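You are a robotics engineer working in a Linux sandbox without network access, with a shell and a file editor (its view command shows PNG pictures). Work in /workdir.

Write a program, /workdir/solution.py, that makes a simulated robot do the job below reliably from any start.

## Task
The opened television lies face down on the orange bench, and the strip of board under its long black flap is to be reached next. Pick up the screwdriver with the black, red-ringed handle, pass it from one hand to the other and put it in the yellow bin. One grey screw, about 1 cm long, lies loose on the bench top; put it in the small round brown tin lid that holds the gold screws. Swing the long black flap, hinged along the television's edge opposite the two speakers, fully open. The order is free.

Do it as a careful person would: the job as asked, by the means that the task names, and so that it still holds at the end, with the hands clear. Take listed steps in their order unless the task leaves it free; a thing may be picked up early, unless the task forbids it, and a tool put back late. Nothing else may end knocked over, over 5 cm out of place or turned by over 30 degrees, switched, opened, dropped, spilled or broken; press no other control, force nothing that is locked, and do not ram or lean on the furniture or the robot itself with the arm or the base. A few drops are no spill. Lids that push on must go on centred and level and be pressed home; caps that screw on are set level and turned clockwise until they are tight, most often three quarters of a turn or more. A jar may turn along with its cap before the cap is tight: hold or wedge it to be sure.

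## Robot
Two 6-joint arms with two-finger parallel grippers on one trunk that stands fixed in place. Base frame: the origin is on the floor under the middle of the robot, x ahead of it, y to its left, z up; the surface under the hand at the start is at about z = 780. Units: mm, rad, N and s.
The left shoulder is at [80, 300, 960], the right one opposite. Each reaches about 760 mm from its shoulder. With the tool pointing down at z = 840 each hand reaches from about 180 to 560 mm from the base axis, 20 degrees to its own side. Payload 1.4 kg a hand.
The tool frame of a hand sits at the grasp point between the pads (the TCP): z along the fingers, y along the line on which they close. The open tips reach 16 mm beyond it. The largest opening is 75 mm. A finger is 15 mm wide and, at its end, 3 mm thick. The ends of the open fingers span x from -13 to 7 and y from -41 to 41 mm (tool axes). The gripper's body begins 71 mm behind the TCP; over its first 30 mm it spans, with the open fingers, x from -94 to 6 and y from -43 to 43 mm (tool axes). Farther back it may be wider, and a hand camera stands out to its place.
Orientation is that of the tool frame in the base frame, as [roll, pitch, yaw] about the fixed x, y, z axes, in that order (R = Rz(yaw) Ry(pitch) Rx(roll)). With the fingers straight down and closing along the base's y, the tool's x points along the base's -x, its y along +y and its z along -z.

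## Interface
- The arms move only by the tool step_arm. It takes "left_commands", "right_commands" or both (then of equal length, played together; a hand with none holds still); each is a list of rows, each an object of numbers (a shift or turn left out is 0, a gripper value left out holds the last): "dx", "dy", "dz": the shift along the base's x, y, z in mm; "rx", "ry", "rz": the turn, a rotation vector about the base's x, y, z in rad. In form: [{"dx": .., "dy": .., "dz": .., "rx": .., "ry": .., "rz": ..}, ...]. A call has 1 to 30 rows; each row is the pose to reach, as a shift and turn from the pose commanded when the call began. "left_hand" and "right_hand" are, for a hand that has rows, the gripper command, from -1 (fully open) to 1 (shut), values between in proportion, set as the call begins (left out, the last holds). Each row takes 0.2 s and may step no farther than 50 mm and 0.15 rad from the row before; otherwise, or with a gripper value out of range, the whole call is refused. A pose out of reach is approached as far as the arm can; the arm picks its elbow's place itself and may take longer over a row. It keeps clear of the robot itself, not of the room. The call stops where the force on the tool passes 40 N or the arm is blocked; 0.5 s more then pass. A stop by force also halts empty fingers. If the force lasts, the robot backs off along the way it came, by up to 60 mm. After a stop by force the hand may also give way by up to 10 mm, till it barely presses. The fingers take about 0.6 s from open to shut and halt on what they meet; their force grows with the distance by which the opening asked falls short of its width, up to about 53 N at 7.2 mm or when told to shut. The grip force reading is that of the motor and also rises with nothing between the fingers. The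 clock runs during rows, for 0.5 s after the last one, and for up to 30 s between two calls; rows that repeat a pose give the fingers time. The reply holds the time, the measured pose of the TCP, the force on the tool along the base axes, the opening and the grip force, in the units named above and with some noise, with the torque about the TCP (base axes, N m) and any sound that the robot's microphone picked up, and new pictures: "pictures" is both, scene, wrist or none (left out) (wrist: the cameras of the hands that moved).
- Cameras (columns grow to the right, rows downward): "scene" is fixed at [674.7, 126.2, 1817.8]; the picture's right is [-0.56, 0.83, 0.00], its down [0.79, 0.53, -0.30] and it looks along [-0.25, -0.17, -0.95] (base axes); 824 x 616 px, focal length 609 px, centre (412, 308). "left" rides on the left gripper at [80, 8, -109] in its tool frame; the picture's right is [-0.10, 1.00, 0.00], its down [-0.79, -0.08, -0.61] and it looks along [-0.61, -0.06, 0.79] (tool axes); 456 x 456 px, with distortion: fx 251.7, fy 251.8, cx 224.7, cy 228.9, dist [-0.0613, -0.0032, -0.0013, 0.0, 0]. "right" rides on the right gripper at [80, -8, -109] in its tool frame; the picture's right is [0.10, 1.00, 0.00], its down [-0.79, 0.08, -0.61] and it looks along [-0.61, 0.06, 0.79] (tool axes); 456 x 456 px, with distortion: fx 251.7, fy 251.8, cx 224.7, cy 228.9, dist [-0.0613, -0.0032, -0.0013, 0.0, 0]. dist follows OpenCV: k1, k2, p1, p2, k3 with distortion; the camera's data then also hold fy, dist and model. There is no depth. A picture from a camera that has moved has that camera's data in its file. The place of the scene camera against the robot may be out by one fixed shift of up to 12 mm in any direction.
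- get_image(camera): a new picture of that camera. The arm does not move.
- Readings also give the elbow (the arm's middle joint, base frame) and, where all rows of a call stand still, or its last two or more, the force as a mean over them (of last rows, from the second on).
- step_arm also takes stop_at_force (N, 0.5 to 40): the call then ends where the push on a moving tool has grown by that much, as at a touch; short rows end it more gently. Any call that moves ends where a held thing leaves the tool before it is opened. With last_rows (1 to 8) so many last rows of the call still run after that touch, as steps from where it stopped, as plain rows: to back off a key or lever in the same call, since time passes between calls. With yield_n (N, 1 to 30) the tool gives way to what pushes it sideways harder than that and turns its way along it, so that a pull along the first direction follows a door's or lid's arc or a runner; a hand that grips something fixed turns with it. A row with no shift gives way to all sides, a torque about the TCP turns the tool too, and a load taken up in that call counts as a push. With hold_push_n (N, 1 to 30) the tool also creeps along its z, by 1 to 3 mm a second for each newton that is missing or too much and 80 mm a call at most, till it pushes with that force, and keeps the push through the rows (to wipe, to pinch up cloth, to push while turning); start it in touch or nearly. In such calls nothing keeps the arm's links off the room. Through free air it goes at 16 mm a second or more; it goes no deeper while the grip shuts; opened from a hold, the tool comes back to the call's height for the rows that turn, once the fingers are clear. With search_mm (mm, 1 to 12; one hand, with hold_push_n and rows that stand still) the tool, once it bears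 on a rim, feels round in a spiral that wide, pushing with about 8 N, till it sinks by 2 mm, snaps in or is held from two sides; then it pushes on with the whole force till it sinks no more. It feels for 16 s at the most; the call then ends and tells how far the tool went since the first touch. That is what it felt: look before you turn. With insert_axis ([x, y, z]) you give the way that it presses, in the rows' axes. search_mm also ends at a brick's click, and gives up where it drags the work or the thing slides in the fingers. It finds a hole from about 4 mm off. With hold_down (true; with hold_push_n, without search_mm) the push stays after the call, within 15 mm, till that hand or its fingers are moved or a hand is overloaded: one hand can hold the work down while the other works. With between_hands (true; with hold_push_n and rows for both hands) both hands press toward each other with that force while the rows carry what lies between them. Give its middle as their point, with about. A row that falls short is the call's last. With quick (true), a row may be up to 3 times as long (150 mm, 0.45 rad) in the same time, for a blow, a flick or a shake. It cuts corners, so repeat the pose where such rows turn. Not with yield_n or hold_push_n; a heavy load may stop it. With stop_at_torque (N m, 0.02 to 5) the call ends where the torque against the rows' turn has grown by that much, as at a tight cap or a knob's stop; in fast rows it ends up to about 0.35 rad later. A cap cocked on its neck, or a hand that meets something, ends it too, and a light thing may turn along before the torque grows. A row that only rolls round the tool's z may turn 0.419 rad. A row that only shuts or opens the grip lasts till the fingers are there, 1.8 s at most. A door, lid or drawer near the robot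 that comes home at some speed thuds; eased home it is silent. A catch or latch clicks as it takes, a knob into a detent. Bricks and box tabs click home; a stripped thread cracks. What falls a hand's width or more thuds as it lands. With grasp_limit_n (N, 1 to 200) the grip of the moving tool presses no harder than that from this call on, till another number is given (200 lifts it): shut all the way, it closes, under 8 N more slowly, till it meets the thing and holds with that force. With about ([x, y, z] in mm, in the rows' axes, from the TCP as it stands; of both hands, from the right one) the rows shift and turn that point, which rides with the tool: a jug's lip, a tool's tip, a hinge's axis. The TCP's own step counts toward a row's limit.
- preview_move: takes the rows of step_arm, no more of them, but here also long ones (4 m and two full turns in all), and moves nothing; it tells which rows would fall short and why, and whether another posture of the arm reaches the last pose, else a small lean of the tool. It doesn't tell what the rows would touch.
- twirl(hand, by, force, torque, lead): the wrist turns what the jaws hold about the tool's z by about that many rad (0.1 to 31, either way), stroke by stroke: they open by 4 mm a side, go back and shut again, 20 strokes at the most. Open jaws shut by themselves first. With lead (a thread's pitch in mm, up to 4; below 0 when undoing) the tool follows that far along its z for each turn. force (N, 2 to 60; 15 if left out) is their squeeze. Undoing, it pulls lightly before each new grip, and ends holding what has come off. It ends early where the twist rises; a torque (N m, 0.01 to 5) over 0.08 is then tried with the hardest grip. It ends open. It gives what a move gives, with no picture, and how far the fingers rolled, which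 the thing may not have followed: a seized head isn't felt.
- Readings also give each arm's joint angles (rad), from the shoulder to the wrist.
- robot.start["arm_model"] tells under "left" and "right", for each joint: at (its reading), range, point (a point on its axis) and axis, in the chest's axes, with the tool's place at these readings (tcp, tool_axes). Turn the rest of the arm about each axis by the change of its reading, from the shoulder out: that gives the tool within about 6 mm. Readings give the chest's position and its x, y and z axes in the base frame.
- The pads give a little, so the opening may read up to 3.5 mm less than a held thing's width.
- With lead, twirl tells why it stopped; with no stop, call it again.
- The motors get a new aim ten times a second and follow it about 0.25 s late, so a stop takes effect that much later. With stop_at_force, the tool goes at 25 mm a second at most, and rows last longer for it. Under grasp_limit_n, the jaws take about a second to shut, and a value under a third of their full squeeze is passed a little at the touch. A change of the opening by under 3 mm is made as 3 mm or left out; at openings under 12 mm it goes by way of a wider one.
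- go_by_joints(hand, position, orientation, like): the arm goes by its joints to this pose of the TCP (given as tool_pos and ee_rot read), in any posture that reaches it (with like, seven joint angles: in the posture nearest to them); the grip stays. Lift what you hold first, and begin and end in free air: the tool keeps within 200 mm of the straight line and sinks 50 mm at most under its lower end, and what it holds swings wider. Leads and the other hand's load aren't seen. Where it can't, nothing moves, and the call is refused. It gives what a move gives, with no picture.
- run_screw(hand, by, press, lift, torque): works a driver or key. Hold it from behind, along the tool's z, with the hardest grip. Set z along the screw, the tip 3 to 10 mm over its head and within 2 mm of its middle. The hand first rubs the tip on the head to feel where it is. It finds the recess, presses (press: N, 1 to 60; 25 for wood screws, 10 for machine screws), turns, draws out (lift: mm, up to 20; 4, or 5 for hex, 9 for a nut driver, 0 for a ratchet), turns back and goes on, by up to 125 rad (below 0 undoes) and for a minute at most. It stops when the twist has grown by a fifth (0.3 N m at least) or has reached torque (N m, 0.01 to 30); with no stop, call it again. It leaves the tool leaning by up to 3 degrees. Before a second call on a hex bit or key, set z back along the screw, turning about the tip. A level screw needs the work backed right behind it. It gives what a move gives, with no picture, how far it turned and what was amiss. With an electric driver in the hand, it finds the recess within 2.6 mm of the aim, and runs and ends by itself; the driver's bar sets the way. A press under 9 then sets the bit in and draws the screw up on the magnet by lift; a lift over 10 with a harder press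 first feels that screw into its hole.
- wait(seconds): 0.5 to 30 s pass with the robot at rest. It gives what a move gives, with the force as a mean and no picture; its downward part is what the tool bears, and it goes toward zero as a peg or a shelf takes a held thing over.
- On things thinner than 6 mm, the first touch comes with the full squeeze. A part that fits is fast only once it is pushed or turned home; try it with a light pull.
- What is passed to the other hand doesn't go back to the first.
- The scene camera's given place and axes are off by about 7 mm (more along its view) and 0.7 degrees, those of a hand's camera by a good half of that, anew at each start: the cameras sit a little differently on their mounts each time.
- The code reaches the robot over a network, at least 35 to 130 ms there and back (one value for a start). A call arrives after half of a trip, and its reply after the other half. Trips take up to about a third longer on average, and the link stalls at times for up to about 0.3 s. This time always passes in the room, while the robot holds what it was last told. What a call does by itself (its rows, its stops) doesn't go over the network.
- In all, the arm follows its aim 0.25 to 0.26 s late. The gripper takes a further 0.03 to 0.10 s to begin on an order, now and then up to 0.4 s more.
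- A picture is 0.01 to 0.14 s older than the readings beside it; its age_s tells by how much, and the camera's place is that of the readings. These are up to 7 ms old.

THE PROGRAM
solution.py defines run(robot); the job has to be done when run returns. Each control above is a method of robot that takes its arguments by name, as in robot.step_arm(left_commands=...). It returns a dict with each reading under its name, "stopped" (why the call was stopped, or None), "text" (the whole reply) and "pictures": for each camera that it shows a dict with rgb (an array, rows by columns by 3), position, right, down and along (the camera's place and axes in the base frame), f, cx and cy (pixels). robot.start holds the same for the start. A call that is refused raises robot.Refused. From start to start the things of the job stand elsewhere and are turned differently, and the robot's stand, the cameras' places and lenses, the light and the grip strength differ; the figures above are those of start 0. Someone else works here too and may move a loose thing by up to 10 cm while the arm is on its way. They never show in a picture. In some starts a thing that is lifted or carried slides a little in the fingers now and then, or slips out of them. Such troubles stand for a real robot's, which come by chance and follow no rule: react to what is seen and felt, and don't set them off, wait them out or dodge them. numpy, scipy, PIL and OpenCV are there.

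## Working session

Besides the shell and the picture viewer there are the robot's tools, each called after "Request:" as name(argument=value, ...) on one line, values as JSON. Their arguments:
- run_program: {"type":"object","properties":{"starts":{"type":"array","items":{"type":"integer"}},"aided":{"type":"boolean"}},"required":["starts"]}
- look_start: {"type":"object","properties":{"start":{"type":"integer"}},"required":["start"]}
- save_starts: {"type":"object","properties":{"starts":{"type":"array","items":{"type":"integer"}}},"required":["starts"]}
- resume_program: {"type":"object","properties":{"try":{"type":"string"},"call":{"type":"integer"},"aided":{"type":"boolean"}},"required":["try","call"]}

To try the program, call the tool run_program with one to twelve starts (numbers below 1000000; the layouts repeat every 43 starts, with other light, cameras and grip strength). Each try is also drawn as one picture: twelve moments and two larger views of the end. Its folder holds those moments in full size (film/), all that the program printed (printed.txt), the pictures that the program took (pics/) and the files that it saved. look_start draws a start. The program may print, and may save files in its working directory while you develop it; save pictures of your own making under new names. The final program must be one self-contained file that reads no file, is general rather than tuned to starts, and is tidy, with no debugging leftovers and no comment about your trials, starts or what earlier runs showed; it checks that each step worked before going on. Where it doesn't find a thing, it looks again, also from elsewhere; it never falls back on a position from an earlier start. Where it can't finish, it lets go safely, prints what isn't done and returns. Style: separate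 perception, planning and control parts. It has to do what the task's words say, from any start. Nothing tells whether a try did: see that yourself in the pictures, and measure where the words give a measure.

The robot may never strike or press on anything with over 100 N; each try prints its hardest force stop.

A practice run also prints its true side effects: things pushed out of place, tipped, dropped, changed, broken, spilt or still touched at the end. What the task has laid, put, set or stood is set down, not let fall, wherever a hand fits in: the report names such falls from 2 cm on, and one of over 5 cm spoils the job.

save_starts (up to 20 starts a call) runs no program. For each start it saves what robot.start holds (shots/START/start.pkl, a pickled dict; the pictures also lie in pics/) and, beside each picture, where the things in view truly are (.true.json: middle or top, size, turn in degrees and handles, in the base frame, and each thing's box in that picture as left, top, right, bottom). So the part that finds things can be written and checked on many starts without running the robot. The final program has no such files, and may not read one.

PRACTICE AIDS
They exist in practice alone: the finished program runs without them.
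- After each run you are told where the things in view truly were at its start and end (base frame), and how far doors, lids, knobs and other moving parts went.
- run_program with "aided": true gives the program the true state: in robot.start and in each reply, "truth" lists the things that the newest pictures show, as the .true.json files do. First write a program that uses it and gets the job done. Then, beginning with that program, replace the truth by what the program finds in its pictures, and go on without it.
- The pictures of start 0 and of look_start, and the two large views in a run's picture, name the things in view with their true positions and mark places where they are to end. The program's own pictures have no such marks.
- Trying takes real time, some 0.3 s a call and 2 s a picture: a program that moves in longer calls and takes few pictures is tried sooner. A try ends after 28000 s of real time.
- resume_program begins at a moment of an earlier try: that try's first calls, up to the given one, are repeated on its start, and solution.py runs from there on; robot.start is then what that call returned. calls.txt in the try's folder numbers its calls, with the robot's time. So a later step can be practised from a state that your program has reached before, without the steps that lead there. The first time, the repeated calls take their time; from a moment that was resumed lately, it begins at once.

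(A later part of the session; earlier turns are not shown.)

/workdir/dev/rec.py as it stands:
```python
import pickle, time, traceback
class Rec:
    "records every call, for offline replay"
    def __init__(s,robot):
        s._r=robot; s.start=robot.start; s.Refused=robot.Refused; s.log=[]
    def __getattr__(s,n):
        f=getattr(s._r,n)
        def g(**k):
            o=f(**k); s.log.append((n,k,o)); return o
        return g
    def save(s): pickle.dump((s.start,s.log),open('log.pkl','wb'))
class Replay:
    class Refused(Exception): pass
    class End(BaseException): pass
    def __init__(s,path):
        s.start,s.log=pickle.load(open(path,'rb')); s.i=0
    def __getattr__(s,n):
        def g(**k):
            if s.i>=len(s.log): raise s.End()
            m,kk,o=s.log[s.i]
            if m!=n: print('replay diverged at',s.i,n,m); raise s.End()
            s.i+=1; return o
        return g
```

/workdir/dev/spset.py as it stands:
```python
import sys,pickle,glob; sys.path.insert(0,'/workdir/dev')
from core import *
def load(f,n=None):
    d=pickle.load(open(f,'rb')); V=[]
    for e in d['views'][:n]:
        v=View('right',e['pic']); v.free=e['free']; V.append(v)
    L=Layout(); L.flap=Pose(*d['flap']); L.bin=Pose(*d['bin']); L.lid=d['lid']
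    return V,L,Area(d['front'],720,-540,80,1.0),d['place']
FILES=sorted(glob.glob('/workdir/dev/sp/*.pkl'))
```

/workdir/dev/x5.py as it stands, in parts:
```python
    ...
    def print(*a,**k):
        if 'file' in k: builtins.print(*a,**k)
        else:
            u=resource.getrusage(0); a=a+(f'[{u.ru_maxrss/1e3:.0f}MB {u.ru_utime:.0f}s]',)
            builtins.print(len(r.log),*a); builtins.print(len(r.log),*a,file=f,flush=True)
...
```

```bash
cd /workdir; cat src/d_planning.py src/e_control.py
```

```text
# =================================================================================================
# Planning
# =================================================================================================

@dataclass(frozen=True)
class Block:
    """An upright box that reaches down without end; its pose is the middle of its top."""
    pose: Pose
    half_length: float
    half_width: float

    @staticmethod
    def on(frame, x, y, top, half_length, half_width):
        middle = frame.apply([x, y, 0])
        return Block(Pose(np.array([*middle[:2], top]), frame.R), half_length, half_width)

    @staticmethod
    def behind(edge, place, top):
        """A block that begins at the point `edge` and faces `place`."""
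        return Block.on(Pose.flat(edge, yaw_of(edge - place)), 20, 0, top, 20, 20)

    def distance(self, points):
        local = self.pose.local(points)
        beyond = np.c_[abs(local[:, :2]) - [self.half_length, self.half_width], local[:, 2]]
        return np.linalg.norm(np.maximum(beyond, 0), axis=1) + np.minimum(beyond.max(1), 0)


class Layout:
    """Where the things were last seen, and the room that they take."""

    TELEVISION_TOP = BENCH_Z + 19

    def __init__(self):
        self.flap = self.bin = self.lid = None

    def television(self):
        """Its back, its main board and the row of speakers."""
        if self.flap is None:
            return []
        return [Block.on(self.flap, -172, 0, self.TELEVISION_TOP, 178, 276),
                Block.on(self.flap, -198, -48, BENCH_Z + 46, 90, 96),
                Block.on(self.flap, -318, 0, BENCH_Z + 40, 20, 185)]

    def bin_walls(self):
        if self.bin is None:
            return []
        length, width, wall = Bin.HALF_LENGTH, Bin.HALF_WIDTH, Bin.WALL / 2
        top = BENCH_Z + Bin.HEIGHT
        return [block for side in (-1, 1)
                for block in (Block.on(self.bin, side * (length - wall), 0, top, wall, width),
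                              Block.on(self.bin, 0, side * (width - wall), top, length, wall))]

    def blocks(self, with_lid=True):
        bench = Block(Pose.flat([0, 0, BENCH_Z], 0), np.inf, np.inf)
        blocks = [bench] + self.television() + self.bin_walls()
        if with_lid and self.lid is not None:
            blocks += [Block.on(Pose.flat(self.lid, yaw), 0, 0, BENCH_Z + Lid.HEIGHT,
                                Lid.RADIUS, Lid.RADIUS / 2) for yaw in np.arange(3) * 60 * DEG]
        return blocks

    def floor_at(self, point):
        """The height of the surface under a point: the television's back, or the bench."""
        on_top = any(block.distance([[*point[:2], BENCH_Z]])[0] < 0 for block in self.television())
        return self.TELEVISION_TOP if on_top else BENCH_Z

    def in_bin(self, points):
        local = abs(self.bin.local(points))
        return (local[..., 0] < Bin.HALF_LENGTH) & (local[..., 1] < Bin.HALF_WIDTH)

    def on_open_bench(self, points):
        """Which points lie to the right of the television, and neither in the lid nor the bin."""
        clear = (self.flap.local(points)[..., 1] < Flap.SIDE - 10) & ~self.in_bin(points)
        return clear & (np.linalg.norm((points - self.lid)[..., :2], axis=-1) > Lid.RADIUS + 8)

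    def free_spots(self):
        """Places to set something down: the television's bare corner, then the open bench."""
        bench = grid([-220, -140], range(-360, -700, -70), [BENCH_Z - Flap.HINGE_Z])
        bench = self.flap.apply(bench)
        corner = self.flap.apply([-220, -215, self.TELEVISION_TOP - Flap.HINGE_Z])
        return [corner, *bench[~self.in_bin(bench)]]


def spread_over(pieces, spacing=7.0):
    """Points all over convex pieces, their corners among them."""
    points = []
    for corners in pieces:
        for a, b in combinations(corners, 2):
            points.append(np.linspace(a, b, int(np.linalg.norm(b - a) / spacing) + 2))
    points = np.vstack(pieces + points)
    return points[np.unique(np.round(points / spacing), axis=0, return_index=True)[1]]


class Body:
    """A hand with its camera, its wrist and its load, as points in the tool frame."""

    CAMERA = np.array([80.0, 0, -109])
    FIXED = [grid([70, 104], [-26, 26], [-136, -102]), grid([0, 80], [-12, 12], [-150, -125]),
             np.vstack([circle(65, z, 8) - 44 * X_AXIS for z in (-200, -150)])]
    NEAR_TIP = 35

    def __init__(self, opening, load=()):
        hand = spread_over(hand_pieces(opening) + self.FIXED)
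        self.points = np.vstack([hand, spread_over(list(load))]) if load else hand
        from_tip = np.linalg.norm(self.points - TIP, axis=1)
        self.upper = from_tip > self.NEAR_TIP + opening / 2
        self.upper[len(hand):] = False
        self.doubt = 0.03 * from_tip

    def lowest(self, axes):
        """Height of the lowest point over the middle of the fingers' ends."""
        return float(((self.points - TIP) @ axes[2]).min())

    def landed(self, pose, floor):
        """The pose moved up or down till the lowest point is at the height `floor`."""
        return pose.at_height(floor - self.lowest(pose.R))

    def clearance(self, pose, blocks, may_land=True):
        """The least gap to the blocks; the fingers and the load may land on those beneath them."""
        points = pose.apply(self.points)
        bottom, gaps = points[:, 2].min(), []
        for block in blocks:
            beneath = may_land and block.pose.p[2] < bottom + 3
            chosen = self.upper if beneath else slice(None)
            gaps.append((block.distance(points[chosen]) - self.doubt[chosen]).min())
        return min(gaps)

    def sight(self, pose, blocks):
        """By how much the camera's line of sight to the fingers' ends passes the blocks."""
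        line = pose.apply(np.linspace(TIP, self.CAMERA, 40)[3:])
        return min((block.distance(line).min() for block in blocks), default=np.inf)


def best_pose(arm, options, body, blocks, screens=()):
    """Of (cost, pose) options the cheapest one that is clear, in reach and not behind `screens`.

    One that may graze a block is taken only where there is no other.
    """
    rated = []
    for cost, pose in options:
        gap = body.clearance(pose, blocks)
        if gap > -4:
            cost += max(18 - gap, 0) ** 2 / 40 + 100 * max(2 - gap, 0)
            rated.append((cost + 8 * (body.sight(pose, screens) < 6), pose))
    for _, pose in sorted(rated, key=lambda option: option[0]):
        if arm.reaches(pose) and arm.reaches(pose.at_height(SAFE_Z)):
            return pose
    raise Trouble(f"the {arm.side} hand has no clear way to {np.round(options[0][1].tip)}")


def hover_pose(arm, tip, turn):
    """A pose that looks down from `tip`, as upright as can be and if possible turned by `turn`."""
    for share, lean in product((1, 0), range(0, 55, 5)):
        pose = Pose.of_tip(tip, hand_axes(arm.chain.azimuth(tip) + share * turn, lean * DEG))
        if arm.reaches(pose):
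            return pose
    return Pose.of_tip(tip - 60 * heading(arm.chain.azimuth(tip)), pose.R)


def pinch_options(arm, point, opening, depth):
    """Hand poses with `point` between the pads and the fingers' lowest corner `depth` under it."""
    azimuth, options = arm.chain.azimuth(point), []
    corners = grid([-TIP_HALF_WIDTH, TIP_HALF_WIDTH], [-opening / 2, opening / 2], [0])
    for turn, lean, tilt in product(range(-105, 106, 15), range(-20, 41, 10), range(-20, 21, 10)):
        axes = hand_axes(azimuth + turn * DEG, lean * DEG, tilt * DEG)
        height = -depth - (corners @ axes[2]).min()
        behind = axes[:, 2] * height / axes[2, 2]
        cost = (turn / 90) ** 2 + (lean / 14) ** 2 + (tilt / 8) ** 2
        options.append((cost, Pose.of_tip(point + behind, axes)))
    return options


def handle_grasp(screwdriver, station, axes, beyond=6.5):
    """The pose that has the handle between the pads, `station` mm from its butt."""
    return Pose.of_tip(screwdriver.apply(station * X_AXIS) + beyond * axes[:, 2], axes)


def handle_options(arm, screwdriver, stations):
    """Grasps of a lying screwdriver; `stations` has one for each way round that the hand can be."""
    options = []
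    for way, lean, tilt in product(stations, range(-10, 31, 5), range(-25, 26, 5)):
        yaw = yaw_of(-way * screwdriver.R[:, 0])
        turn = wrapped(yaw - arm.chain.azimuth(screwdriver.p)) / DEG
        cost = (turn / 90) ** 2 + (lean / 12) ** 2 + (tilt / 9) ** 2 + 30 * (way < 0)
        axes = hand_axes(yaw, lean * DEG, tilt * DEG)
        options.append((cost, handle_grasp(screwdriver, stations[way], axes, 6.5 - abs(tilt) / 5)))
    return options


def holding_level(held, station, point, axes):
    """The tool pose for a held screwdriver with its `station` at `point`.

    `axes` are those of a hand that would hold it squarely across its fingers.
    """
    along = held.R[:, 0] * np.sign(held.R[0, 0])
    across = unit(Y_AXIS - along * along[1])
    tool = axes @ np.array([along, across, np.cross(along, across)])
    return Pose(point - tool @ held.apply(station * X_AXIS), tool)


def bin_options(arm, bin, held, body):
    """Tool poses that lay a held screwdriver on the floor of the bin."""
    options = []
    for half_turn, skew, shift, pitch, tilt in product((0, 180), (-20, 0, 20), (-12, 0, 12),
                                                       (-8, 0, 8), (-10, 0, 10)):
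        yaw = bin.yaw + (half_turn + skew) * DEG
        turn = wrapped(yaw - arm.chain.azimuth(bin.p)) / DEG
        pose = holding_level(held, Screwdriver.LENGTH / 2, bin.apply(shift * X_AXIS),
                             hand_axes(yaw, pitch * DEG, tilt * DEG))
        cost = (turn / 90) ** 2 + abs(skew) / 20 + abs(shift) / 24 + abs(pitch) / 3 + abs(tilt) / 10
        options.append((cost, body.landed(pose, BENCH_Z + Bin.WALL)))
    return options


def resting_options(arm, places, held, body):
    """Tool poses that lay a held screwdriver down, best with its tip towards the arm."""
    options = []
    for (rank, place), turn, pitch in product(enumerate(places), range(-110, 111, 10), (0, 10)):
        azimuth = arm.chain.azimuth(place)
        pose = holding_level(held, Screwdriver.HANDLE / 2, place,
                             hand_axes(azimuth + turn * DEG, pitch * DEG))
        away = (pose @ held).R[:, 0] @ heading(azimuth)
        options.append((10 * away + pitch / 5 + rank / 2, body.landed(pose, place[2])))
    return options


@dataclass(frozen=True)
class Handover:
    """Both hands hold the handle from above, each tilted to its own side, at its two ends."""
    giver: Pose
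    taker_axes: np.ndarray

    TILT, TAKER_LEAN = 55 * DEG, 25 * DEG
    HEIGHT = BENCH_Z + 68

    @classmethod
    def plan(cls, giver, taker, layout, held, station):
        """Over the bare part of the television, low and as far from its edge as the arms allow."""
        body, blocks = Body(giver.opening, giver.load), layout.blocks()
        middle = layout.flap.apply([-200, -215, 0])
        for back, pitch, rise in product(range(0, 160, 20), (0, 10), (0, 20, 40)):
            point = np.array([middle[0] - back, middle[1], cls.HEIGHT + rise])
            pitched = rotation(-Y_AXIS * pitch * DEG)
            giver_axes, taker_axes = (pitched @ hand_axes(0, 0, s * cls.TILT) for s in (-1, 1))
            pose = holding_level(held, Screwdriver.HANDLE / 2, point, giver_axes)
            taker_axes = taker_axes @ rotation(-Y_AXIS * cls.TAKER_LEAN)
            grasp = handle_grasp(pose @ held, station, taker_axes)
            if (giver.reaches(pose) and taker.reaches(grasp)
                    and body.clearance(pose, blocks, may_land=False) > 12
                    and Body(FULL_OPENING / 2).clearance(grasp, blocks, may_land=False) > 12):
                return cls(pose, taker_axes)
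        raise Trouble("the hands have no clear place to meet")


def travel_height(body, start, goal, blocks, least):
    """The lowest height of the fingers' ends, from `least` up, at which the way is clear."""
    way = [start.towards(goal, share) for share in np.linspace(0, 1, 12)]
    for height in np.arange(least, SAFE_Z, 10):
        if all(body.clearance(pose.at_height(height), blocks, may_land=False) > 10 for pose in way):
            return height
    return SAFE_Z


# =================================================================================================
# Control
# =================================================================================================

class Trouble(Exception):
    """A step that did not work out."""


class Halted(Trouble):
    """The robot ended a move by itself."""


def succeeds(action, *arguments, **options):
    """Does something, and reports rather than raises what goes wrong."""
    try:
        action(*arguments, **options)
    except Exception as trouble:
        print(f"{type(trouble).__name__}: {trouble}")
        return False
    return True


class Arm:
    """Moves one arm to true poses, against its joints' friction and reading errors."""

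    FRICTION = np.array([4, 13, 10, 7, 3, 5]) * 1e-3     # how far each joint trails its command
    STILL = 0.0006                                       # joint changes below this are left out
    MOST_ROWS, LONGEST_ROW = 30, 36
    TOUCH_STEP = 2.0

    def __init__(self, rig, side):
        self.rig, self.side = rig, side
        self.chain = rig.map.chains[side]
        self.posture = Posture(self.chain.home)
        self.sense()
        self.command = self.posture.q
        self.friction, self.sag = self.FRICTION.copy(), np.zeros(6)
        self.drive = np.zeros(6)                         # the way each joint was last driven
        self.shut, self.load = False, []

    def reading(self, name):
        return self.rig.readings[f"{self.side}_{name}"]

    def read_pose(self):
        return Pose(np.array(self.reading("tool_pos"), float),
                    Rotation.from_euler("xyz", self.reading("ee_rot")).as_matrix())

    def sense(self):
        q = np.array(self.reading("joint angles"))[Chain.JOINTS]
        tool, read = self.chain.pose(q), self.read_pose()
        miss = np.r_[read.p - tool.p, rotation_vector(read.R @ tool.R.T)]
        weights = np.repeat([1 / 0.1, 1 / 0.0005], 3)
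        J = weights[:, None] * self.chain.jacobian(q)
        q = q + np.linalg.solve(J.T @ J + np.eye(6) / 0.001 ** 2, J.T @ (weights * miss))
        self.posture = self.posture.moved_to(q)

    @property
    def opening(self):
        return float(self.reading("opening"))

    @property
    def holding(self):
        return self.shut and self.opening > 0.8

    @property
    def error(self):
        return self.rig.map.joint_error(self.side, self.posture)

    @property
    def pose(self):
        return self.chain.pose(self.posture.q + self.error)

    def solve(self, goal):
        """Joint readings that put the tool truly at `goal`, or None."""
        error = self.error
        q = self.chain.solve(goal, self.posture.q, error)
        return self.chain.solve(goal, self.chain.home, error) if q is None else q

    def reaches(self, goal):
        """Whether `goal` is in reach with room to spare for corrections."""
        q = self.solve(goal)
        return q is not None and self.chain.slack(q) > 0.12 and q[2] > 0.75

    def _play(self, targets, **options):
        """Sends joint commands as rows."""
        commands = []
        for a, b in zip([self.command] + targets, targets):
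            count = int(self.chain.distance(a, b) / self.LONGEST_ROW) + 2
            commands += list(np.linspace(a, b, count)[1:])
        for first in range(0, len(commands), self.MOST_ROWS):
            part = commands[first:first + self.MOST_ROWS]
            origin, rows = self.chain.pose(self.command), []
            for pose in map(self.chain.pose, part):
                change = np.r_[pose.p - origin.p, rotation_vector(pose.R @ origin.R.T)]
                rows.append(dict(zip(("dx", "dy", "dz", "rx", "ry", "rz"), map(float, change))))
            reply = self.rig.call("step_arm", **{f"{self.side}_commands": rows}, **options)
            self.command = part[-1]
            reasons = [reply["stopped"], *(f"{k}: {v}" for k, v in reply.items() if "reach" in k)]
            if any(reasons):
                self.command, self.drive = self.posture.q + self.sag, np.zeros(6)
                raise Halted("; ".join(filter(None, reasons)))

    def move(self, goal, speed=130.0, learn=True):
        """Takes the fingers' ends to `goal` on a straight line, at about `speed` mm/s."""
        first, last, error, tip = self.posture.q, self.solve(goal), self.error, self.pose.tip
        if last is None:
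            raise Trouble(f"the {self.side} hand cannot reach {np.round(goal.tip)}")
        count = int(max(np.linalg.norm(goal.tip - tip) / 25, abs(last - first).max() / 0.15)) + 2
        shares, corners, posture = np.linspace(0, 1, count), [first], self.posture
        for share in shares[1:]:
            q = first + share * (last - first)
            pose = Pose.of_tip(tip + share * (goal.tip - tip), self.chain.pose(q + error).R)
            straight = self.chain.solve(pose, q, error)
            corners.append(q if straight is None else straight)
            posture = posture.moved_to(corners[-1])
        change = self.rig.map.joint_error(self.side, posture) - error
        self._follow(corners - np.outer(shares, change), speed, learn)

    def _follow(self, corners, speed, learn):
        """Each joint's command leads it by what friction takes, as learnt from the readings."""
        lengths = [self.chain.distance(a, b) + 1e-6 for a, b in zip(corners, corners[1:])]
        way = np.r_[0, np.cumsum(lengths)]
        count = int(np.ceil(way[-1] / (0.2 * speed)))
        steps = np.ones(count) if count < 2 else np.r_[0.5, np.ones(count - 1), 0.4, 0.15]
        stations = np.cumsum(steps) / steps.sum() * way[-1]
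        path = np.array([np.interp(stations, way, joint) for joint in corners.T]).T

        lead, anchor, sense = self.command - self.posture.q, self.posture.q, np.zeros(6)
        commands = []
        for q in path:
            moves = abs(q - anchor) > self.STILL
            sense = np.where(moves, np.sign(q - anchor), sense)
            anchor = np.where(moves, q, anchor)
            lead = np.where(moves, self.sag + sense * self.friction, lead)
            commands.append(q + lead)
        self.drive = np.where(sense, sense, self.drive)
        self._play(commands + commands[-1:])
        if learn:
            short = np.clip((corners[-1] - self.posture.q) * abs(sense), -0.02, 0.02)
            self.sag = self.sag + 0.4 * short
            self.friction = np.clip(self.friction + 0.2 * sense * short,
                                    0.3 * self.FRICTION, 2.5 * self.FRICTION)

    def settle(self, goal, tolerance):
        if np.linalg.norm(self.pose.tip - goal.tip) > tolerance:
            self.move(goal, 50)

    def nudge(self, shift):
        """Shifts the command as it stands; returns how far the fingers' ends followed."""
        before = self.chain.pose(self.posture.q).tip
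        jacobian = self.chain.jacobian(self.posture.q + self.error, self.pose.tip)
        change = np.linalg.solve(jacobian, np.r_[shift, 0, 0, 0])
        drive = np.where(abs(change) > self.STILL, np.sign(change), self.drive)
        change, self.drive = change + 0.8 * (drive - self.drive) * self.friction, drive
        self._play([self.command + change] * 2)
        return self.chain.pose(self.posture.q).tip - before

    def creep(self, goal, direction, step):
        """Takes the fingers' ends along a line to the point `goal`; False if they are held back."""
        gains = []
        while (ahead := (goal - self.pose.tip) @ direction) > 0.3 * step:
            aside = goal - self.pose.tip - ahead * direction
            off = np.linalg.norm(aside)
            aside *= np.clip(off - 0.8, 0, 0.5 * step) / (off + 1e-6)
            stride = max(min(step, ahead), step / 2)
            try:
                gains.append(self.nudge(stride * direction + aside) @ direction / stride)
            except Halted:
                return False
            under_way = sum(gains) > 1.2 or len(gains) > 6
            if under_way and len(gains) > 2 and sum(gains[-2:]) < 0.45 and sum(gains[-3:]) < 1.6:
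                note('    held back', np.round(gains, 1))
                return False
        return True

    def touch_down(self, most, above=None):
        """Sinks, towards the point `above` if given, till something holds the hand back (True)."""
        tip = self.pose.tip
        x, y, _ = tip if above is None else above
        return not self.creep(np.array([x, y, tip[2] - most]), -UP, self.TOUCH_STEP)

    def grip(self, opening):
        """Sets the opening; 0 shuts the fingers on what is between them."""
        self.shut, self.load = opening == 0, []
        command = float(np.clip(1 - 2 * opening / FULL_OPENING, -1, 1))
        for _ in range(3):
            if succeeds(self._play, [self.command] * 4, **{f"{self.side}_hand": command}):
                break

    def look(self, register=True):
        picture = self.rig.call("get_image", camera=self.side)["pictures"][self.side]
        pieces = hand_pieces(self.opening) + self.load
        return self.rig.map.add_hand(View(self.side, picture), self.posture, pieces, register)


class Rig:
    """The robot's two arms, its readings and its map."""

    def __init__(self, robot):
        self.robot = robot
        self.readings = dict(robot.start)
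        self.map = Map({side: Chain(robot.start, side) for side in ("left", "right")})
        self.left, self.right = self.arms = Arm(self, "left"), Arm(self, "right")
        for arm in self.arms:
            camera = View(arm.side, robot.start["pictures"][arm.side]).pose
            self.map.mounts[arm.side] = arm.read_pose().inverse() @ camera

    def call(self, control, **arguments):
        try:
            reply = getattr(self.robot, control)(**arguments)
        except self.robot.Refused as refusal:
            raise Trouble(f"{control} was refused: {refusal}") from refusal
        if "t" in reply:
            self.readings = dict(reply)
            for arm in self.arms:
                arm.sense()
        return reply

    def look(self):
        picture = self.call("get_image", camera="scene")["pictures"]["scene"]
        return self.map.add_scene(View("scene", picture))
```

```bash
cd /workdir; cat dev/rel2.py; echo ------; cat dev/rel.py; echo ------; cat dev/d47.py; echo -----; cat dev/d48.py; echo ----; cat dev/x3.py; cat /tmp/a.txt; ls dev/tr
```

```text
from rel import cases,peaks,blob
from spset import *
def front_edge(views):
    area, strip_width = Area(220, 560, -600, -40, 1.0), 72
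    points, rise = area.points(BENCH_Z), 0
    for view in views:
        red, green, _ = cv2.split(np.log(view.rgb.astype(np.float32) + 12))
        seen = cv2.erode(view.sample(view.free, points), disc(8)) / view.pixel_size(points) ** 2
        rise += seen * ndimage.gaussian_filter1d(view.sample(red - green, points), 2, 0, order=1)
    middle, yaws = rise.shape[1] / 2, np.arange(-4, 4.1, 0.2) * DEG
    profiles = np.array([cv2.warpAffine(rise, np.array([[1, 0, 0], [yaw, 1, -yaw * middle]]),
                                        rise.shape[::-1]).sum(1) for yaw in yaws])
    turn, row = np.unravel_index(profiles.argmax(), profiles.shape)
    return Pose.flat(area.point(row, middle, BENCH_Z) - strip_width * X_AXIS, yaws[turn])
P=dict(fine=0.8,coarse=4,chroma=0.4,k=0.12,pool=1.5,h=5,power=4,size=2.5,edge=1,prior=0.1,step=0.8,far=1.8,soft=2)
def wblur(img,w,s):
    if img.ndim==3: return blurred(img*w[...,None],s)/(blurred(w,s)[...,None]+1e-6)
    return blurred(img*w,s)/(blurred(w,s)+1e-6)
class Relief:
    def __init__(s,V,a,hiding,edge):
        s.V,s.a=V,a; pts=a.points(BENCH_Z); top=np.uint8(edge.local(pts)[...,0]>P['edge']); D=[];W=[]
        for v in V:
            g=v.sample(v.rgb.astype(np.float32),pts); g=np.dstack([g.mean(2),(g[...,2]-g[...,0])*P['chroma']])
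            hidden=v.outline(hiding,2)|v.yellow_patches|np.uint8(v.colours.teal>0.5)
            free=np.float32(cv2.erode(v.sample(v.free&~hidden,pts),disc(2/a.step)))
            ps=np.float32(v.pixel_size(pts)); m=free*top; lo=wblur(g,m,P['coarse']/a.step)
            D.append((wblur(g,m,P['fine']/a.step)-lo)/(lo[...,:1]+12))
            W.append(m*ramp(blurred(free,P['soft']*2/a.step),0.7,1)/ps**P['power']*(ps<P['far']))
        D,W=np.array(D),np.array(W)
        tot=W.sum(0)+1e-9; T=(D*W[...,None]).sum(0)/tot[...,None]
        g=np.gradient(T,a.step,axis=(0,1)); edge=blurred((g[0]**2+g[1]**2).sum(2),P['pool']/a.step)
        s.E=[];s.U=[]
        for v,d,w in zip(V,D,W):
            rest=1-w/tot; u=w*rest
            e=wblur(((d-T)**2).sum(2)/(rest+0.05),u,P['pool']/a.step)
            ok=(w>0.3)&(rest>0.2); noise=np.median(e[ok]) if ok.any() else 1
            s.E.append(np.log(1+e/(noise+P['k']**2*edge))); s.U.append(u)
    def at(s,h,a=None):
        a=a or s.a; pts=a.points(BENCH_Z); num=0.7*P['prior']; den=P['prior']
        for v,e,u in zip(s.V,s.E,s.U):
            q=v.pose.p+(pts-v.pose.p)*(v.pose.p[2]-BENCH_Z)/(v.pose.p[2]-BENCH_Z-h)
            mp=np.float32((q[...,1::-1]-[s.a.y0,s.a.x0])/s.a.step)
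            e,u=(cv2.remap(np.float32(x),mp,None,cv2.INTER_LINEAR) for x in (e,u)); num=num+e*u; den=den+u
        return np.float32(num/den)
if __name__=='__main__':
    from multiprocessing import Pool
    for w in sys.argv[2:]: k,x=w.split('='); P[k]=float(x)
    cv2.setNumThreads(1)
    def one(c):
        name,V,L,A,t=c; edge=front_edge(V); wood=sys.argv[1]=='wood'
        a=Area(A.x0-16,A.x0+110 if wood else 720,-540,80,P['step'])
        r=Relief(V,a,[L.bin.apply(Bin.corners)],edge); R=r.at(P['h']); pts=a.points(BENCH_Z)
        B=np.float32(blob(R,a.step,P['size'])*L.on_open_bench(pts))
        pl,val=peaks(B,a); d=np.linalg.norm((pl-t)[:,:2],axis=1); k=np.flatnonzero(d<5); f=np.flatnonzero(d>9)[0]
        im=np.dstack([np.clip((R-0.4)*130,0,255)]*3).astype(np.uint8); cv2.circle(im,(int((t[1]-a.y0)/a.step),int((t[0]-a.x0)/a.step)),20,(0,0,255)); cv2.putText(im,name,(3,150),0,.5,(0,255,255))
        return name,val[k[0]] if len(k) else 0,val[f],k[0] if len(k) else -1,edge.local(t)[0],edge.local(pl[f])[0],pl[f,1],im
    with Pool(2) as p: O=list(p.imap(one,cases(sys.argv[1]=='wood')))
    O.sort(key=lambda o:o[1]/o[2])
    print('; '.join("%s %.2f/%.2f r%d d%.0f f%.0f,%.0f"%o[:7] for o in O[:12])); print('mean log ratio',np.mean([np.log(o[1]/o[2]+.05) for o in O]))
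    T=[o[7] for o in O[:16 if sys.argv[1]=='wood' else 6]]; h=max(t.shape[0] for t in T); T=[np.pad(t,((0,h-len(t)),(0,0),(0,0))) for t in T]
    cv2.imwrite('/workdir/v/m.png',np.vstack([np.hstack(T[i:i+2]) for i in range(0,len(T),2)]))
------
import sys; sys.path.insert(0,'/workdir/dev')
from spset import *
SQ={'031_start30':(368,-111.5,785),'031_start33':(365,-110,785),'031_start35':(404,-212,785)}
def cases(wood=False):
    for f in FILES:
        V,L,A,t=load(f)
        if not wood or t[0]<A.x0+80: yield f.split('/')[-1][1:-4].replace('_start',':'),V[:8],L,A,t
    for f,t in SQ.items():
        V,L,A,_=load(f'/workdir/dev/sq/{f}.pkl'); C=[e['call'] for e in pickle.load(open(f'/workdir/dev/sq/{f}.pkl','rb'))['views']]
        second={'031_start30':55,'031_start33':51,'031_start35':47}[f]; k=min(i for i,c in enumerate(C) if c>second)
        yield f[-2:]+'a',V[4:12],L,A,np.array(t,float)
        yield f[-2:]+'b',V[k:k+8],L,A,np.array(t,float)
P=dict(fine=0.8,coarse=4,chroma=0.4,k=0.12,pool=1.5,h=5,power=4,size=2.5)
def detail(v,a,hiding):
    pts=a.points(BENCH_Z); g=v.sample(v.rgb.astype(np.float32),pts)
    g=np.dstack([g.mean(2),(g[...,2]-g[...,0])*P['chroma']])
    hidden=v.outline(hiding,2)|v.yellow_patches|np.uint8(v.colours.teal>0.5)
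    free=cv2.erode(v.sample(v.free&~hidden,pts),disc(2/a.step)).astype(np.float32)
    def mean(s): return blurred(g*free[...,None],s/a.step)/(blurred(free,s/a.step)[...,None]+1e-6)
    ps=v.pixel_size(pts); lo=mean(P['coarse'])
    return (mean(P['fine'])-lo)/(lo[...,:1]+12), (cv2.erode(free,disc(2/a.step))/ps**P['power']*(ps<1.8)).astype(np.float32)
def relief(V,a,hiding):
    D,W=map(np.array,zip(*[detail(v,a,hiding) for v in V]))
    tot=W.sum(0)+1e-9; T=(D*W[...,None]).sum(0)/tot[...,None]
    g=np.gradient(T,a.step,axis=(0,1)); edge=blurred((g[0]**2+g[1]**2).sum(2),P['pool']/a.step)
    E=[];U=[]
    for v,d,w in zip(V,D,W):
        rest=1-w/tot; u=w*rest
        e=blurred(((d-T)**2).sum(2)/(rest+0.05),P['pool']/a.step)
        ok=(w>0.3)&(rest>0.2); noise=np.median(e[ok]) if ok.any() else 1
        e=np.log(1+e/(noise+P['k']**2*edge))
        s=(v.pose.p[2]-BENCH_Z)/(v.pose.p[2]-BENCH_Z-P['h']); c=(v.pose.p[1::-1]-[a.y0,a.x0])/a.step
        M=np.c_[np.eye(2)*s,c*(1-s)]
        e,u=(cv2.warpAffine(np.float32(x),M,x.shape[::-1],flags=cv2.INTER_LINEAR|cv2.WARP_INVERSE_MAP) for x in (e,u))
        E.append(e);U.append(u)
    E,U=np.array(E),np.array(U)
    return np.float32(((E*U).sum(0)+0.7*0.1)/(U.sum(0)+0.1)),U.sum(0)
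def blob(img,step,size):
    sl=np.gradient(blurred(img,size/step),step); (xx,xy),(_,yy)=(np.gradient(s,step) for s in sl)
    return size**2*(-(xx+yy)/2-np.hypot((xx-yy)/2,xy))
def peaks(m,a,n=30):
    r,c=np.nonzero((m==cv2.dilate(m,disc(5/a.step)))&(m>0)); o=np.argsort(-m[r,c])[:n]
    return a.point(r[o],c[o],BENCH_Z+5),m[r[o],c[o]]
if __name__=='__main__':
    for w in sys.argv[1:]: k,x=w.split('='); P[k]=float(x)
    out=[];T=[]
    for name,V,L,A,t in cases(True):
        a=Area(A.x0-16,A.x0+110,-480,40,0.67)
        R,U=relief(V,a,[L.bin.apply(Bin.corners)]); pts=a.points(BENCH_Z)
        B=np.float32(blob(R,a.step,P['size'])*L.on_open_bench(pts)*(pts[...,0]>A.x0-4))
        pl,val=peaks(B,a); d=np.linalg.norm((pl-t)[:,:2],axis=1); k=np.flatnonzero(d<5)
        f=np.flatnonzero(d>9)[0]
        out.append(f"{name} {val[k[0]] if len(k) else 0:.2f}/{val[f]:.2f} r{k[0] if len(k) else -1} d{t[0]-A.x0:.0f} f{pl[f,0]-A.x0:.0f},{pl[f,1]:.0f}")
        im=np.dstack([np.clip((R-0.4)*130,0,255)]*3).astype(np.uint8); cv2.circle(im,(int((t[1]-a.y0)/a.step),int((t[0]-a.x0)/a.step)),20,(0,0,255)); cv2.putText(im,name,(3,180),0,.5,(0,255,255)); T.append(im)
    print('; '.join(out)); T=T[-16:]
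    cv2.imwrite('/workdir/v/m.png',np.vstack([np.hstack(T[i:i+2]) for i in range(0,len(T),2)]))
------
from rel2 import *
from multiprocessing import Pool
P.update(edge=3,size=3.2,k=0.18)
for w in sys.argv[1:]: k,x=w.split('='); P[k]=float(x)
cv2.setNumThreads(1)
def one(c):
    name,V,L,A,t=c; edge=front_edge(V); hid=[L.bin.apply(Bin.corners)]
    a=Area(A.x0-16,720,-540,80,1.0)
    r=Relief(V,a,hid,edge); R=r.at(P['h']); pts=a.points(BENCH_Z)
    B=np.float32(blob(R,a.step,P['size'])*L.on_open_bench(pts))
    pl,val=peaks(B,a,40); out=[]
    for p,b in zip(pl,val):
        s=Area.around(p,4,1.0); vs=[v for v in V if Screw.weight(v,s,BENCH_Z+5,hid)[4,4]>0]
        if not vs: continue
        around=(np.vstack([circle(7,BENCH_Z),circle(10,BENCH_Z)])+p*[1,1,0])[None]
        bare=np.max([v.sample(v.colours.bench,around)[0] for v in vs],0).mean()
        if bare<0.5 and np.linalg.norm((p-t)[:2])>5: continue
        sp=Screw.examine(vs,p); s=Area.around(p,16,1.0); H=np.arange(-6,15,1.5)
        prof=[blob(r.at(h,s),1.0,2.5)[12:-12,12:-12].max() for h in H]
        i,j=int(p[0]-a.x0),int(p[1]-a.y0)
        out.append(dict(name=name,true=np.linalg.norm((p-t)[:2])<5,dist=np.linalg.norm((p-t)[:2]),p=p,rel=b,level=R[i,j],cover=sum(u[i,j] for u in r.U),strength=sp.strength,z=sp.place[2]-BENCH_Z,views=sp.views,bare=sp.bare,old=sp.relief,merit=sp.merit,hz=H[np.argmax(prof)],edge=edge.local(p)[0],off=np.linalg.norm((sp.place-p)[:2])))
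        if len(out)>=10: break
    return out
with Pool(2) as p: O=list(p.imap(one,cases()))
pickle.dump(O,open('/tmp/feat.pkl','wb'))
-----
import pickle,numpy as np
O=pickle.load(open('/tmp/feat.pkl','rb'))
def row(c): return "%s %s rel %.2f lev %.1f cov %.1f s %.3f z %.0f hz %.1f v%d bare %.2f edge %.0f off %.1f y%.0f"%(c['name'],'T' if c['true'] else 'f',c['rel'],c['level'],c['cover'],c['strength'],c['z'],c['hz'],c['views'],c['bare'],c['edge'],c['off'],c['p'][1])
T=[c for o in O for c in o if c['true']]; F=[c for o in O for c in o if c['dist']>10]
print(len(O),len(T),[o[0]['name'] for o in O if not any(c['true'] for c in o)])
for k in ('rel','strength','z','hz','cover','bare','off'): print(k,'T',np.percentile([c[k] for c in T],[0,5,25,50,95,100]).round(3),'F',np.percentile([c[k] for c in F],[5,25,50,75,95,100]).round(3))
for c in sorted(T,key=lambda c:c['rel']*c['strength'])[:10]: print(row(c))
for c in sorted(F,key=lambda c:-c['rel']*c['strength'])[:22]: print(row(c))
print()
for c in sorted([c for c in F if c['bare']>0.9],key=lambda c:-c['rel'])[:25]: print(row(c))
def ramp(v,a,b): return np.clip((v-a)/(b-a),0,1)
def merit(c): return c['rel']**2*(0.15+ramp(c['strength'],0.005,0.06))*ramp(c['bare'],0.7,1)*ramp(c['cover'],0.2,1.2)*(0.4+0.6*ramp(c['z'],0,3))
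M=sorted(((max(merit(c) for c in o if c['true']),max([merit(c) for c in o if c['dist']>10]+[1e-3]),o[0]['name']) for o in O),key=lambda m:m[0]/m[1])
print(['%s %.3f/%.3f'%(n,a,b) for a,b,n in M[:14]]); print(np.percentile([m[0] for m in M],[0,5,25,50]),np.percentile([m[1] for m in M],[50,90,100]))
----


import sys; sys.path.insert(0,'/workdir/dev')
from rec import Rec
np.set_printoptions(precision=1,suppress=True,linewidth=200,legacy='1.25')
work=run
def run(robot):
    global note
    r=Rec(robot); f=open('notes.txt','w')
    def note(*a): print(len(r.log),*a,file=f,flush=True)
    import builtins
    global print
    def print(*a,**k):
        if 'file' in k: builtins.print(*a,**k)
        else: builtins.print(len(r.log),*a); builtins.print(len(r.log),*a,file=f)
    try: work(r)
    finally:
        r.save(); f.close()
025_start100 9; 025_start101 9; 025_start100.pkl
025_start101.pkl
031_start37.pkl
```

```bash
cd /workdir; cat dev/spset.py; cat dev/d49.py; cat dev/d50.py; ls runs | sed 's/_start.*//' | sort | uniq -c | tr '\n' ' '; ls runs/031_start35; grep -v "^[0-9]*  " runs/031_start33/notes.txt | head -40; ps aux | grep python | head
```

```text
import sys,pickle,glob; sys.path.insert(0,'/workdir/dev')
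from core import *
def load(f,n=None):
    d=pickle.load(open(f,'rb')); V=[]
    for e in d['views'][:n]:
        v=View('right',e['pic']); v.free=e['free']; V.append(v)
    L=Layout(); L.flap=Pose(*d['flap']); L.bin=Pose(*d['bin']); L.lid=d['lid']
    return V,L,Area(d['front'],720,-540,80,1.0),d['place']
FILES=sorted(glob.glob('/workdir/dev/sp/*.pkl'))
"replays runs and keeps every call of Screwdriver.track"
import sys,pickle,types; sys.path.insert(0,'/workdir/dev')
from rec import Replay
import numpy as np
for run in sys.argv[1:]:
    src=open(f'/workdir/runs/{run}/solution.py').read().split("\nimport sys")[0]
    m=types.ModuleType('old'); sys.modules['old']=m; exec(src,m.__dict__); m.note=lambda *a:None; m.print=lambda *a,**k:None
    r=Replay(f'/workdir/runs/{run}/log.pkl'); tr=m.Screwdriver.track.__func__; out=[]
    def track(cls,v,guess,slack):
        p=tr(cls,v,guess,slack)
        out.append(dict(call=r.i,cam=v.camera,pic=dict(rgb=v.rgb,position=v.pose.p,right=v.pose.R[:,0],down=v.pose.R[:,1],along=v.pose.R[:,2],f=v.focal[0],fy=v.focal[1],cx=v.centre[0],cy=v.centre[1],dist=v.distortion),free=v.free,guess=(guess.p,guess.R),slack=slack,got=p and (p.p,p.R)))
        return p
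    m.Screwdriver.track=classmethod(track)
    def stop(s): raise r.End()
    m.FlapStep.attempt=stop
    try: m.run(r)
    except r.End: pass
    pickle.dump(out,open(f'/workdir/dev/tr/{run}.pkl','wb')); print(run,len(out),end='; ',flush=True)
import sys,pickle; sys.path.insert(0,'/workdir/dev')
from core import *
np.set_printoptions(precision=1,suppress=True,linewidth=200)
T=[]
for e in pickle.load(open(f'/workdir/dev/tr/{sys.argv[1]}.pkl','rb')):
    if str(e['call']) not in sys.argv[2:]: continue
    v=View(e['cam'],e['pic']); v.free=e['free']; g=Pose(*e['guess']); S=Screwdriver; spots=S.red_spots(v,whole=False)
    im=cv2.resize(v.rgb[60:290,130:330,::-1],None,fx=2.5,fy=2.5); red=cv2.resize(np.uint8(v.colours.red[60:290,130:330]*255),None,fx=2.5,fy=2.5)
    for p in S.ring_pixels(v,g): cv2.drawMarker(im,tuple(((p-[130,60])*2.5).astype(int)),(0,255,0),0,8)
    for p in spots[:,:2]: cv2.circle(im,tuple(((p-[130,60])*2.5).astype(int)),3,(255,255,0))
    T.append(np.vstack([im,np.dstack([red]*3)]))
    for slide in (0,-9,9,-18,18):
        pose=S.fit([v],g.shifted(slide*g.R[:,0]),e['slack'],whole=False); rings,seen=S.paired(v,pose,spots,4)
        print(e['call'],slide,pose.p,pose.R[:,0]*57.3,rings,np.linalg.norm(S.ring_pixels(v,pose)[rings]-seen[:,:2],axis=1),seen[:,2])
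cv2.imwrite('/workdir/v/m.png',np.hstack(T))
      1 003       1 004       2 005       1 006       1 007       7 008       1 009       1 010       1 011       1 012       1 013       1 014       4 015       1 016       1 017       6 018       6 019       8 020       8 021       6 022       6 023       4 024      12 025       4 026       4 027      10 028       4 029      10 030       4 031 calls.txt
film
film.png
log.pkl
notes.txt
pics
printed.txt
solution.py
24 layout [650.2 279.1 804. ] [ 467.3 -400.3  780. ] None [-0.8  0.3 -0.5  1.5  0.3 -4.5] [ 1.6 -0.5  0.1 -1.9  0.9 -0.7]
42 specks [ 366. -110.  783.] s0.028 v3 r0.02 0.005; [ 428. -149.  785.] s0.031 v3 r-0.05 0.003; [ 411. -156.  783.] s0.020 v4 r-0.04 0.001;
46 specks [ 428. -150.  785.] s0.030 v5 r-0.04 0.003; [ 411. -156.  784.] s0.026 v4 r-0.04 0.002; [ 366. -110.  782.] s0.018 v5 r0.02 0.001;
50 specks [ 365. -110.  782.] s0.025 v7 r0.03 0.003; [ 427. -150.  785.] s0.024 v7 r-0.04 0.003; [ 411. -156.  783.] s0.025 v6 r-0.03 0.002;
50 Trouble: the screw is nowhere to be seen
75 specks [ 390. -199.  784.] s0.008 v4 r0.02 0.002; [ 366. -110.  784.] s0.020 v5 r-0.02 0.002; [ 590. -388.  778.] s0.046 v2 r0.03 0.001;
79 specks [ 370. -426.  778.] s0.030 v2 r0.07 0.002; [ 590. -389.  777.] s0.046 v2 r0.04 0.002; [ 365. -110.  783.] s0.022 v7 r-0.02 0.001;
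83 specks [ 588. -388.  779.] s0.046 v2 r0.04 0.002; [ 365. -110.  783.] s0.020 v8 r-0.01 0.001; [ 395. -446.  778.] s0.021 v4 r-0.01 0.000;
87 specks [ 365. -110.  783.] s0.021 v8 r-0.02 0.001; [ 604. -432.  780.] s0.053 v3 r-0.01 0.001; [ 588. -388.  780.] s0.052 v3 r0.00 0.001;
91 specks [ 365. -110.  784.] s0.020 v10 r0.01 0.003; [ 603. -432.  781.] s0.052 v3 r-0.02 0.001; [ 588. -388.  780.] s0.052 v3 r0.00 0.001;
91 Trouble: the screw is nowhere to be seen
108 specks [ 600. -426.  787.] s0.067 v2 r0.06 0.044; [ 435. -296.  786.] s0.013 v4 r0.01 0.002; [ 364. -110.  781.] s0.021 v3 r0.05 0.002;
112 specks [ 599. -424.  788.] s0.044 v3 r0.06 0.049; [ 361. -107.  789.] s0.024 v3 r0.02 0.006; [ 435. -296.  785.] s0.014 v4 r0.01 0.002;
112 grasp [ 598.2 -422.4  785.9] [ 0.2 -0.6 -0.8] 83.73205475287509 None
117 aim [ 597.6 -422.7  836.4] [ 602. -423.  785.] 0.061
119 aim [ 602.7 -421.4  810.8] [ 603.2 -419.8  785. ] 0.069
127 in tool [ 0.4  0.6 18. ] lowest 780.2755078896522
130 opening 0.0
131 Trouble: the fingers shut beside the screw
159 specks [ 436. -274.  784.] s0.014 v3 r0.05 0.011; [ 586. -388.  783.] s0.040 v3 r0.02 0.006; [ 600. -428.  785.] s0.052 v3 r0.01 0.006;
163 specks [ 428. -148.  786.] s0.025 v6 r0.12 0.028; [ 362. -106.  790.] s0.019 v4 r0.05 0.009; [ 600. -428.  785.] s0.053 v3 r0.00 0.006;
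167 specks [ 600. -428.  785.] s0.053 v3 r0.00 0.006; [ 586. -388.  783.] s0.040 v3 r0.02 0.005; [ 365. -110.  783.] s0.025 v6 r0.01 0.002;
171 specks [ 601. -428.  784.] s0.053 v5 r0.00 0.005; [ 586. -388.  783.] s0.049 v5 r0.01 0.004; [ 365. -110.  783.] s0.025 v6 r0.01 0.002;
171 Trouble: the screw is nowhere to be seen
188 specks [ 389. -199.  784.] s0.008 v4 r0.03 0.003; [ 589. -388.  779.] s0.045 v2 r0.03 0.001; [ 364. -104.  778.] s0.018 v6 r0.03 0.001;
192 specks [ 366. -110.  783.] s0.020 v8 r-0.01 0.001; [ 366. -110.  783.] s0.020 v8 r-0.01 0.001; [ 370. -428.  777.] s0.023 v2 r0.05 0.001;
196 specks [ 366. -110.  783.] s0.018 v10 r0.01 0.002; [ 370. -428.  777.] s0.023 v2 r0.05 0.001; [ 589. -388.  779.] s0.045 v2 r0.03 0.001;
196 Trouble: the screw is nowhere to be seen
221 specks [ 604. -427.  782.] s0.045 v4 r0.04 0.009; [ 361. -106.  789.] s0.019 v3 r0.02 0.006; [431. -98. 784.] s0.010 v3 r0.02 0.003;
225 specks [ 361. -106.  789.] s0.019 v3 r0.02 0.006; [431. -98. 785.] s0.011 v3 r0.02 0.004; [429. -42. 785.] s0.012 v3 r0.02 0.003;
229 specks [431. -97. 785.] s0.011 v5 r0.06 0.012; [ 605. -432.  779.] s0.046 v6 r0.03 0.003; [ 590. -388.  777.] s0.020 v5 r0.06 0.002;
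233 specks [ 605. -432.  779.] s0.047 v7 r0.05 0.004; [ 590. -388.  777.] s0.020 v6 r0.08 0.002; [432. -98. 782.] s0.008 v7 r0.05 0.002;
233 Trouble: the screw is nowhere to be seen
250 specks [ 365. -110.  783.] s0.025 v3 r0.02 0.003; [ 438. -264.  779.] s0.016 v3 r0.03 0.001; [ 605. -430.  780.] s0.058 v2 r-0.02 0.000;
254 specks [ 365. -110.  783.] s0.018 v5 r0.02 0.003; [ 367. -296.  787.] s0.011 v3 r0.00 0.001; [ 438. -264.  778.] s0.015 v4 r0.03 0.001;
254 grasp [ 365.4 -110.   780. ] [ 0.  0. -1.] -148.11450577321295 None
259 aim [ 364.7 -110.2  830.2] [ 363.2 -111.   785. ] 0.029
261 aim [ 362.5 -111.5  801.3] [ 364.4 -106.2  785. ] 0.032
268 in tool [ 0.  -0.7 12.9] lowest 781.8361079335344
271 opening 4.8
agent    10741  0.0  0.0   4320  2640 ?        S    10:49   0:00 grep python
```

```bash
cd /workdir; sed -n 195,222p src/b_camera.py; cat dev/build.sh dev/final.py dev/x4.py dev/summ.sh; df -h /workdir | tail -1
```

```text
def climb(score, start, stride):
    """The arguments at the peak of `score` next to `start`, and the peak's height."""
    simplex = np.vstack([start, start + stride * np.eye(len(start))])
    best = optimize.minimize(lambda x: -score(x), start, method="Nelder-Mead",
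                             options=dict(initial_simplex=simplex, xatol=stride / 25, fatol=1))
    return best.x, -best.fun


def measure_mount(views, mount):
    """The camera's pose in the tool frame, from the open fingers' dark ends in its pictures."""
    lens = copy(views[0])
    darkness = np.max([view.rgb.max(2) for view in views], 0) / -100
    tips = [finger_piece(FINGER_END, side, FULL_OPENING) for side in (-1, 1)]

    def changed(change):
        return Pose(mount.p + change[:3], mount.R @ rotation(UP * change[3] / 40))

    def score(change):
        lens.pose = changed(change)
        return sum(map(outline.contrast, tips)) - 1e-4 * change @ change

    change = np.zeros(4)
    for width in (6, 3, 1.5):
        outline = Outline(lens, darkness, np.ones_like(darkness), width)
        change, _ = climb(score, change, width / 2)
    return changed(change)

#!/bin/bash
# usage: build.sh [extra files appended after src]
cd /workdir; cat src/*.py > dev/core.py; cat dev/core.py "$@" > solution.py; python3 -m py_compile solution.py
"writes solution.py from src/ without the notes"
import re,glob,sys
t=''.join(open(f).read() for f in sorted(glob.glob('/workdir/src/*.py')))
t=t.replace('def note(*words):\n    print(*words)\n\n\n','')
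L=[l for l in t.split('\n') if not re.match(r'\s*(note\(|cls\.last = )',l)]
t='\n'.join(L)
assert 'note(' not in t and '.last' not in t
open(sys.argv[1] if len(sys.argv)>1 else '/workdir/solution.py','w').write(t)


import sys,fcntl; sys.path.insert(0,'/workdir/dev')
from rec import Rec
np.set_printoptions(precision=1,suppress=True,linewidth=200,legacy='1.25')
work=run
def pop():
    with open('/workdir/dev/queue.txt','r+') as q:
        fcntl.flock(q,fcntl.LOCK_EX); L=q.read().split('\n'); q.seek(0); q.truncate(); q.write('\n'.join(L[1:])); return L[0].split()
def run(robot):
    global note
    r=Rec(robot); f=open('notes.txt','w')
    def note(*a): print(len(r.log),*a,file=f,flush=True)
    import builtins
    global print
    def print(*a,**k):
        if 'file' in k: builtins.print(*a,**k)
        else: builtins.print(len(r.log),*a); builtins.print(len(r.log),*a,file=f)
    # practice of the recovery: "side:thing:move:share" opens the fingers part way through the n-th move with that thing
    todo=[w.split(':') for w in pop()]; note('scenario',todo); move0=Arm.move; count={}
    def move(s,goal,speed=130.0,learn=True):
        if s.holding:
            key=(s.side,'sd' if s.load else 'screw'); count[key]=count.get(key,0)+1
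            for t in todo:
                if (t[0],t[1])==key and int(t[2])==count[key]:
                    todo.remove(t); move0(s,s.pose.towards(goal,float(t[3])),speed,learn)
                    print('DROP',t,s.pose.tip); load=s.load; s.grip(s.opening+(14 if load else 6)); s.grip(0); s.load=load
                    raise Halted('the held thing left the tool')
        return move0(s,goal,speed,learn)
    Arm.move=move
    try: work(r)
    finally:
        r.save(); f.close()
#!/bin/bash
# summ.sh NNN : the lines that matter
for d in /workdir/runs/$1_start*; do echo "== $(basename $d)"; cat $d/notes.txt $d/*/notes.txt 2>/dev/null | grep -h "${3:-Trouble\| specks\| grey\| lies\| bin \|Done\|Not done\|Error}" | cut -c1-${2:-130}; done
/dev/vda        252G   12G   70G  15% /
```

```bash
cd /workdir; cat > dev/d51.py <<'E'
import glob,re,numpy as np
def vecs(l): return [np.array(list(map(float,m.split()))) for m in re.findall(r'\[([^\]]*)\]',l)]
O=[]
for f in sorted(glob.glob('/workdir/runs/0[2-9][0-9]_start*/notes.txt')):
    L=open(f).read().split('\n'); sp=None; aims=[]
    for l in L:
        w=l.split()
        if len(w)<2: continue
        if w[1]=='specks' and vecs(l): sp=vecs(l)[0]; aims=[]
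        if w[1]=='aim': aims.append((vecs(l)[1],float(w[-1])))
        if w[1]=='opening' and len(aims)==2 and sp is not None:
            O.append((f.split('/')[-2],np.linalg.norm((aims[0][0]-sp)[:2]),np.linalg.norm(aims[1][0]-aims[0][0]),aims[0][1],aims[1][1],float(w[2])))
G=[o for o in O if o[5]>1]; print(len(O),len(G))
print(np.percentile([o[1] for o in G],[50,75,90,95,100]).round(1),np.percentile([o[2] for o in G],[50,75,90,95,100]).round(1))
for o in O:
    if o[1]>3 or o[2]>2 or o[5]<1: print('%s %.1f %.1f s %.3f %.3f op %.1f'%o)
E
python3 dev/d51.py
```

```text
92 72
[ 1.   1.4  1.9  2.4 71.5] [0.7 0.9 1.4 1.7 4.9]
020_start57 0.6 2.2 s 0.052 0.036 op 4.5
022_start62 2.3 0.9 s 0.188 0.187 op 0.0
022_start62 8.0 3.7 s 0.140 0.166 op 0.0
022_start71 0.4 1.2 s 0.108 0.123 op 0.0
022_start71 0.4 0.6 s 0.131 0.134 op 0.0
022_start71 0.6 0.6 s 0.147 0.151 op 0.0
023_start49 7.0 2.8 s 0.070 0.054 op 0.0
023_start49 0.2 1.6 s 0.032 0.033 op 0.0
023_start49 5.3 4.9 s 0.022 0.006 op 0.0
023_start49 5.8 0.4 s 0.040 0.051 op 0.0
023_start49 4.3 2.0 s 0.080 0.047 op 0.0
023_start49 3.5 1.6 s 0.037 0.063 op 0.0
023_start49 5.8 2.2 s 0.047 0.060 op 0.0
023_start53 6.6 2.5 s 0.104 0.073 op 0.0
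023_start53 8.1 3.6 s 0.107 0.153 op 0.0
023_start53 7.6 3.2 s 0.010 0.009 op 0.0
023_start54 4.4 1.2 s 0.024 0.011 op 4.8
023_start55 3.8 1.8 s 0.083 0.068 op 0.0
024_start53 1.4 4.8 s 0.024 0.038 op 4.5
024_start54 3.4 1.7 s 0.028 0.023 op 4.8
026_start111 71.5 0.4 s 0.210 0.205 op 1.1
031_start30 2.4 3.3 s 0.041 0.042 op 0.0
031_start30 3.4 1.3 s 0.054 0.054 op 0.0
031_start33 3.2 3.4 s 0.061 0.069 op 0.0
031_start33 2.1 4.9 s 0.029 0.032 op 4.8
031_start35 3.0 2.0 s 0.015 0.023 op 0.0
```

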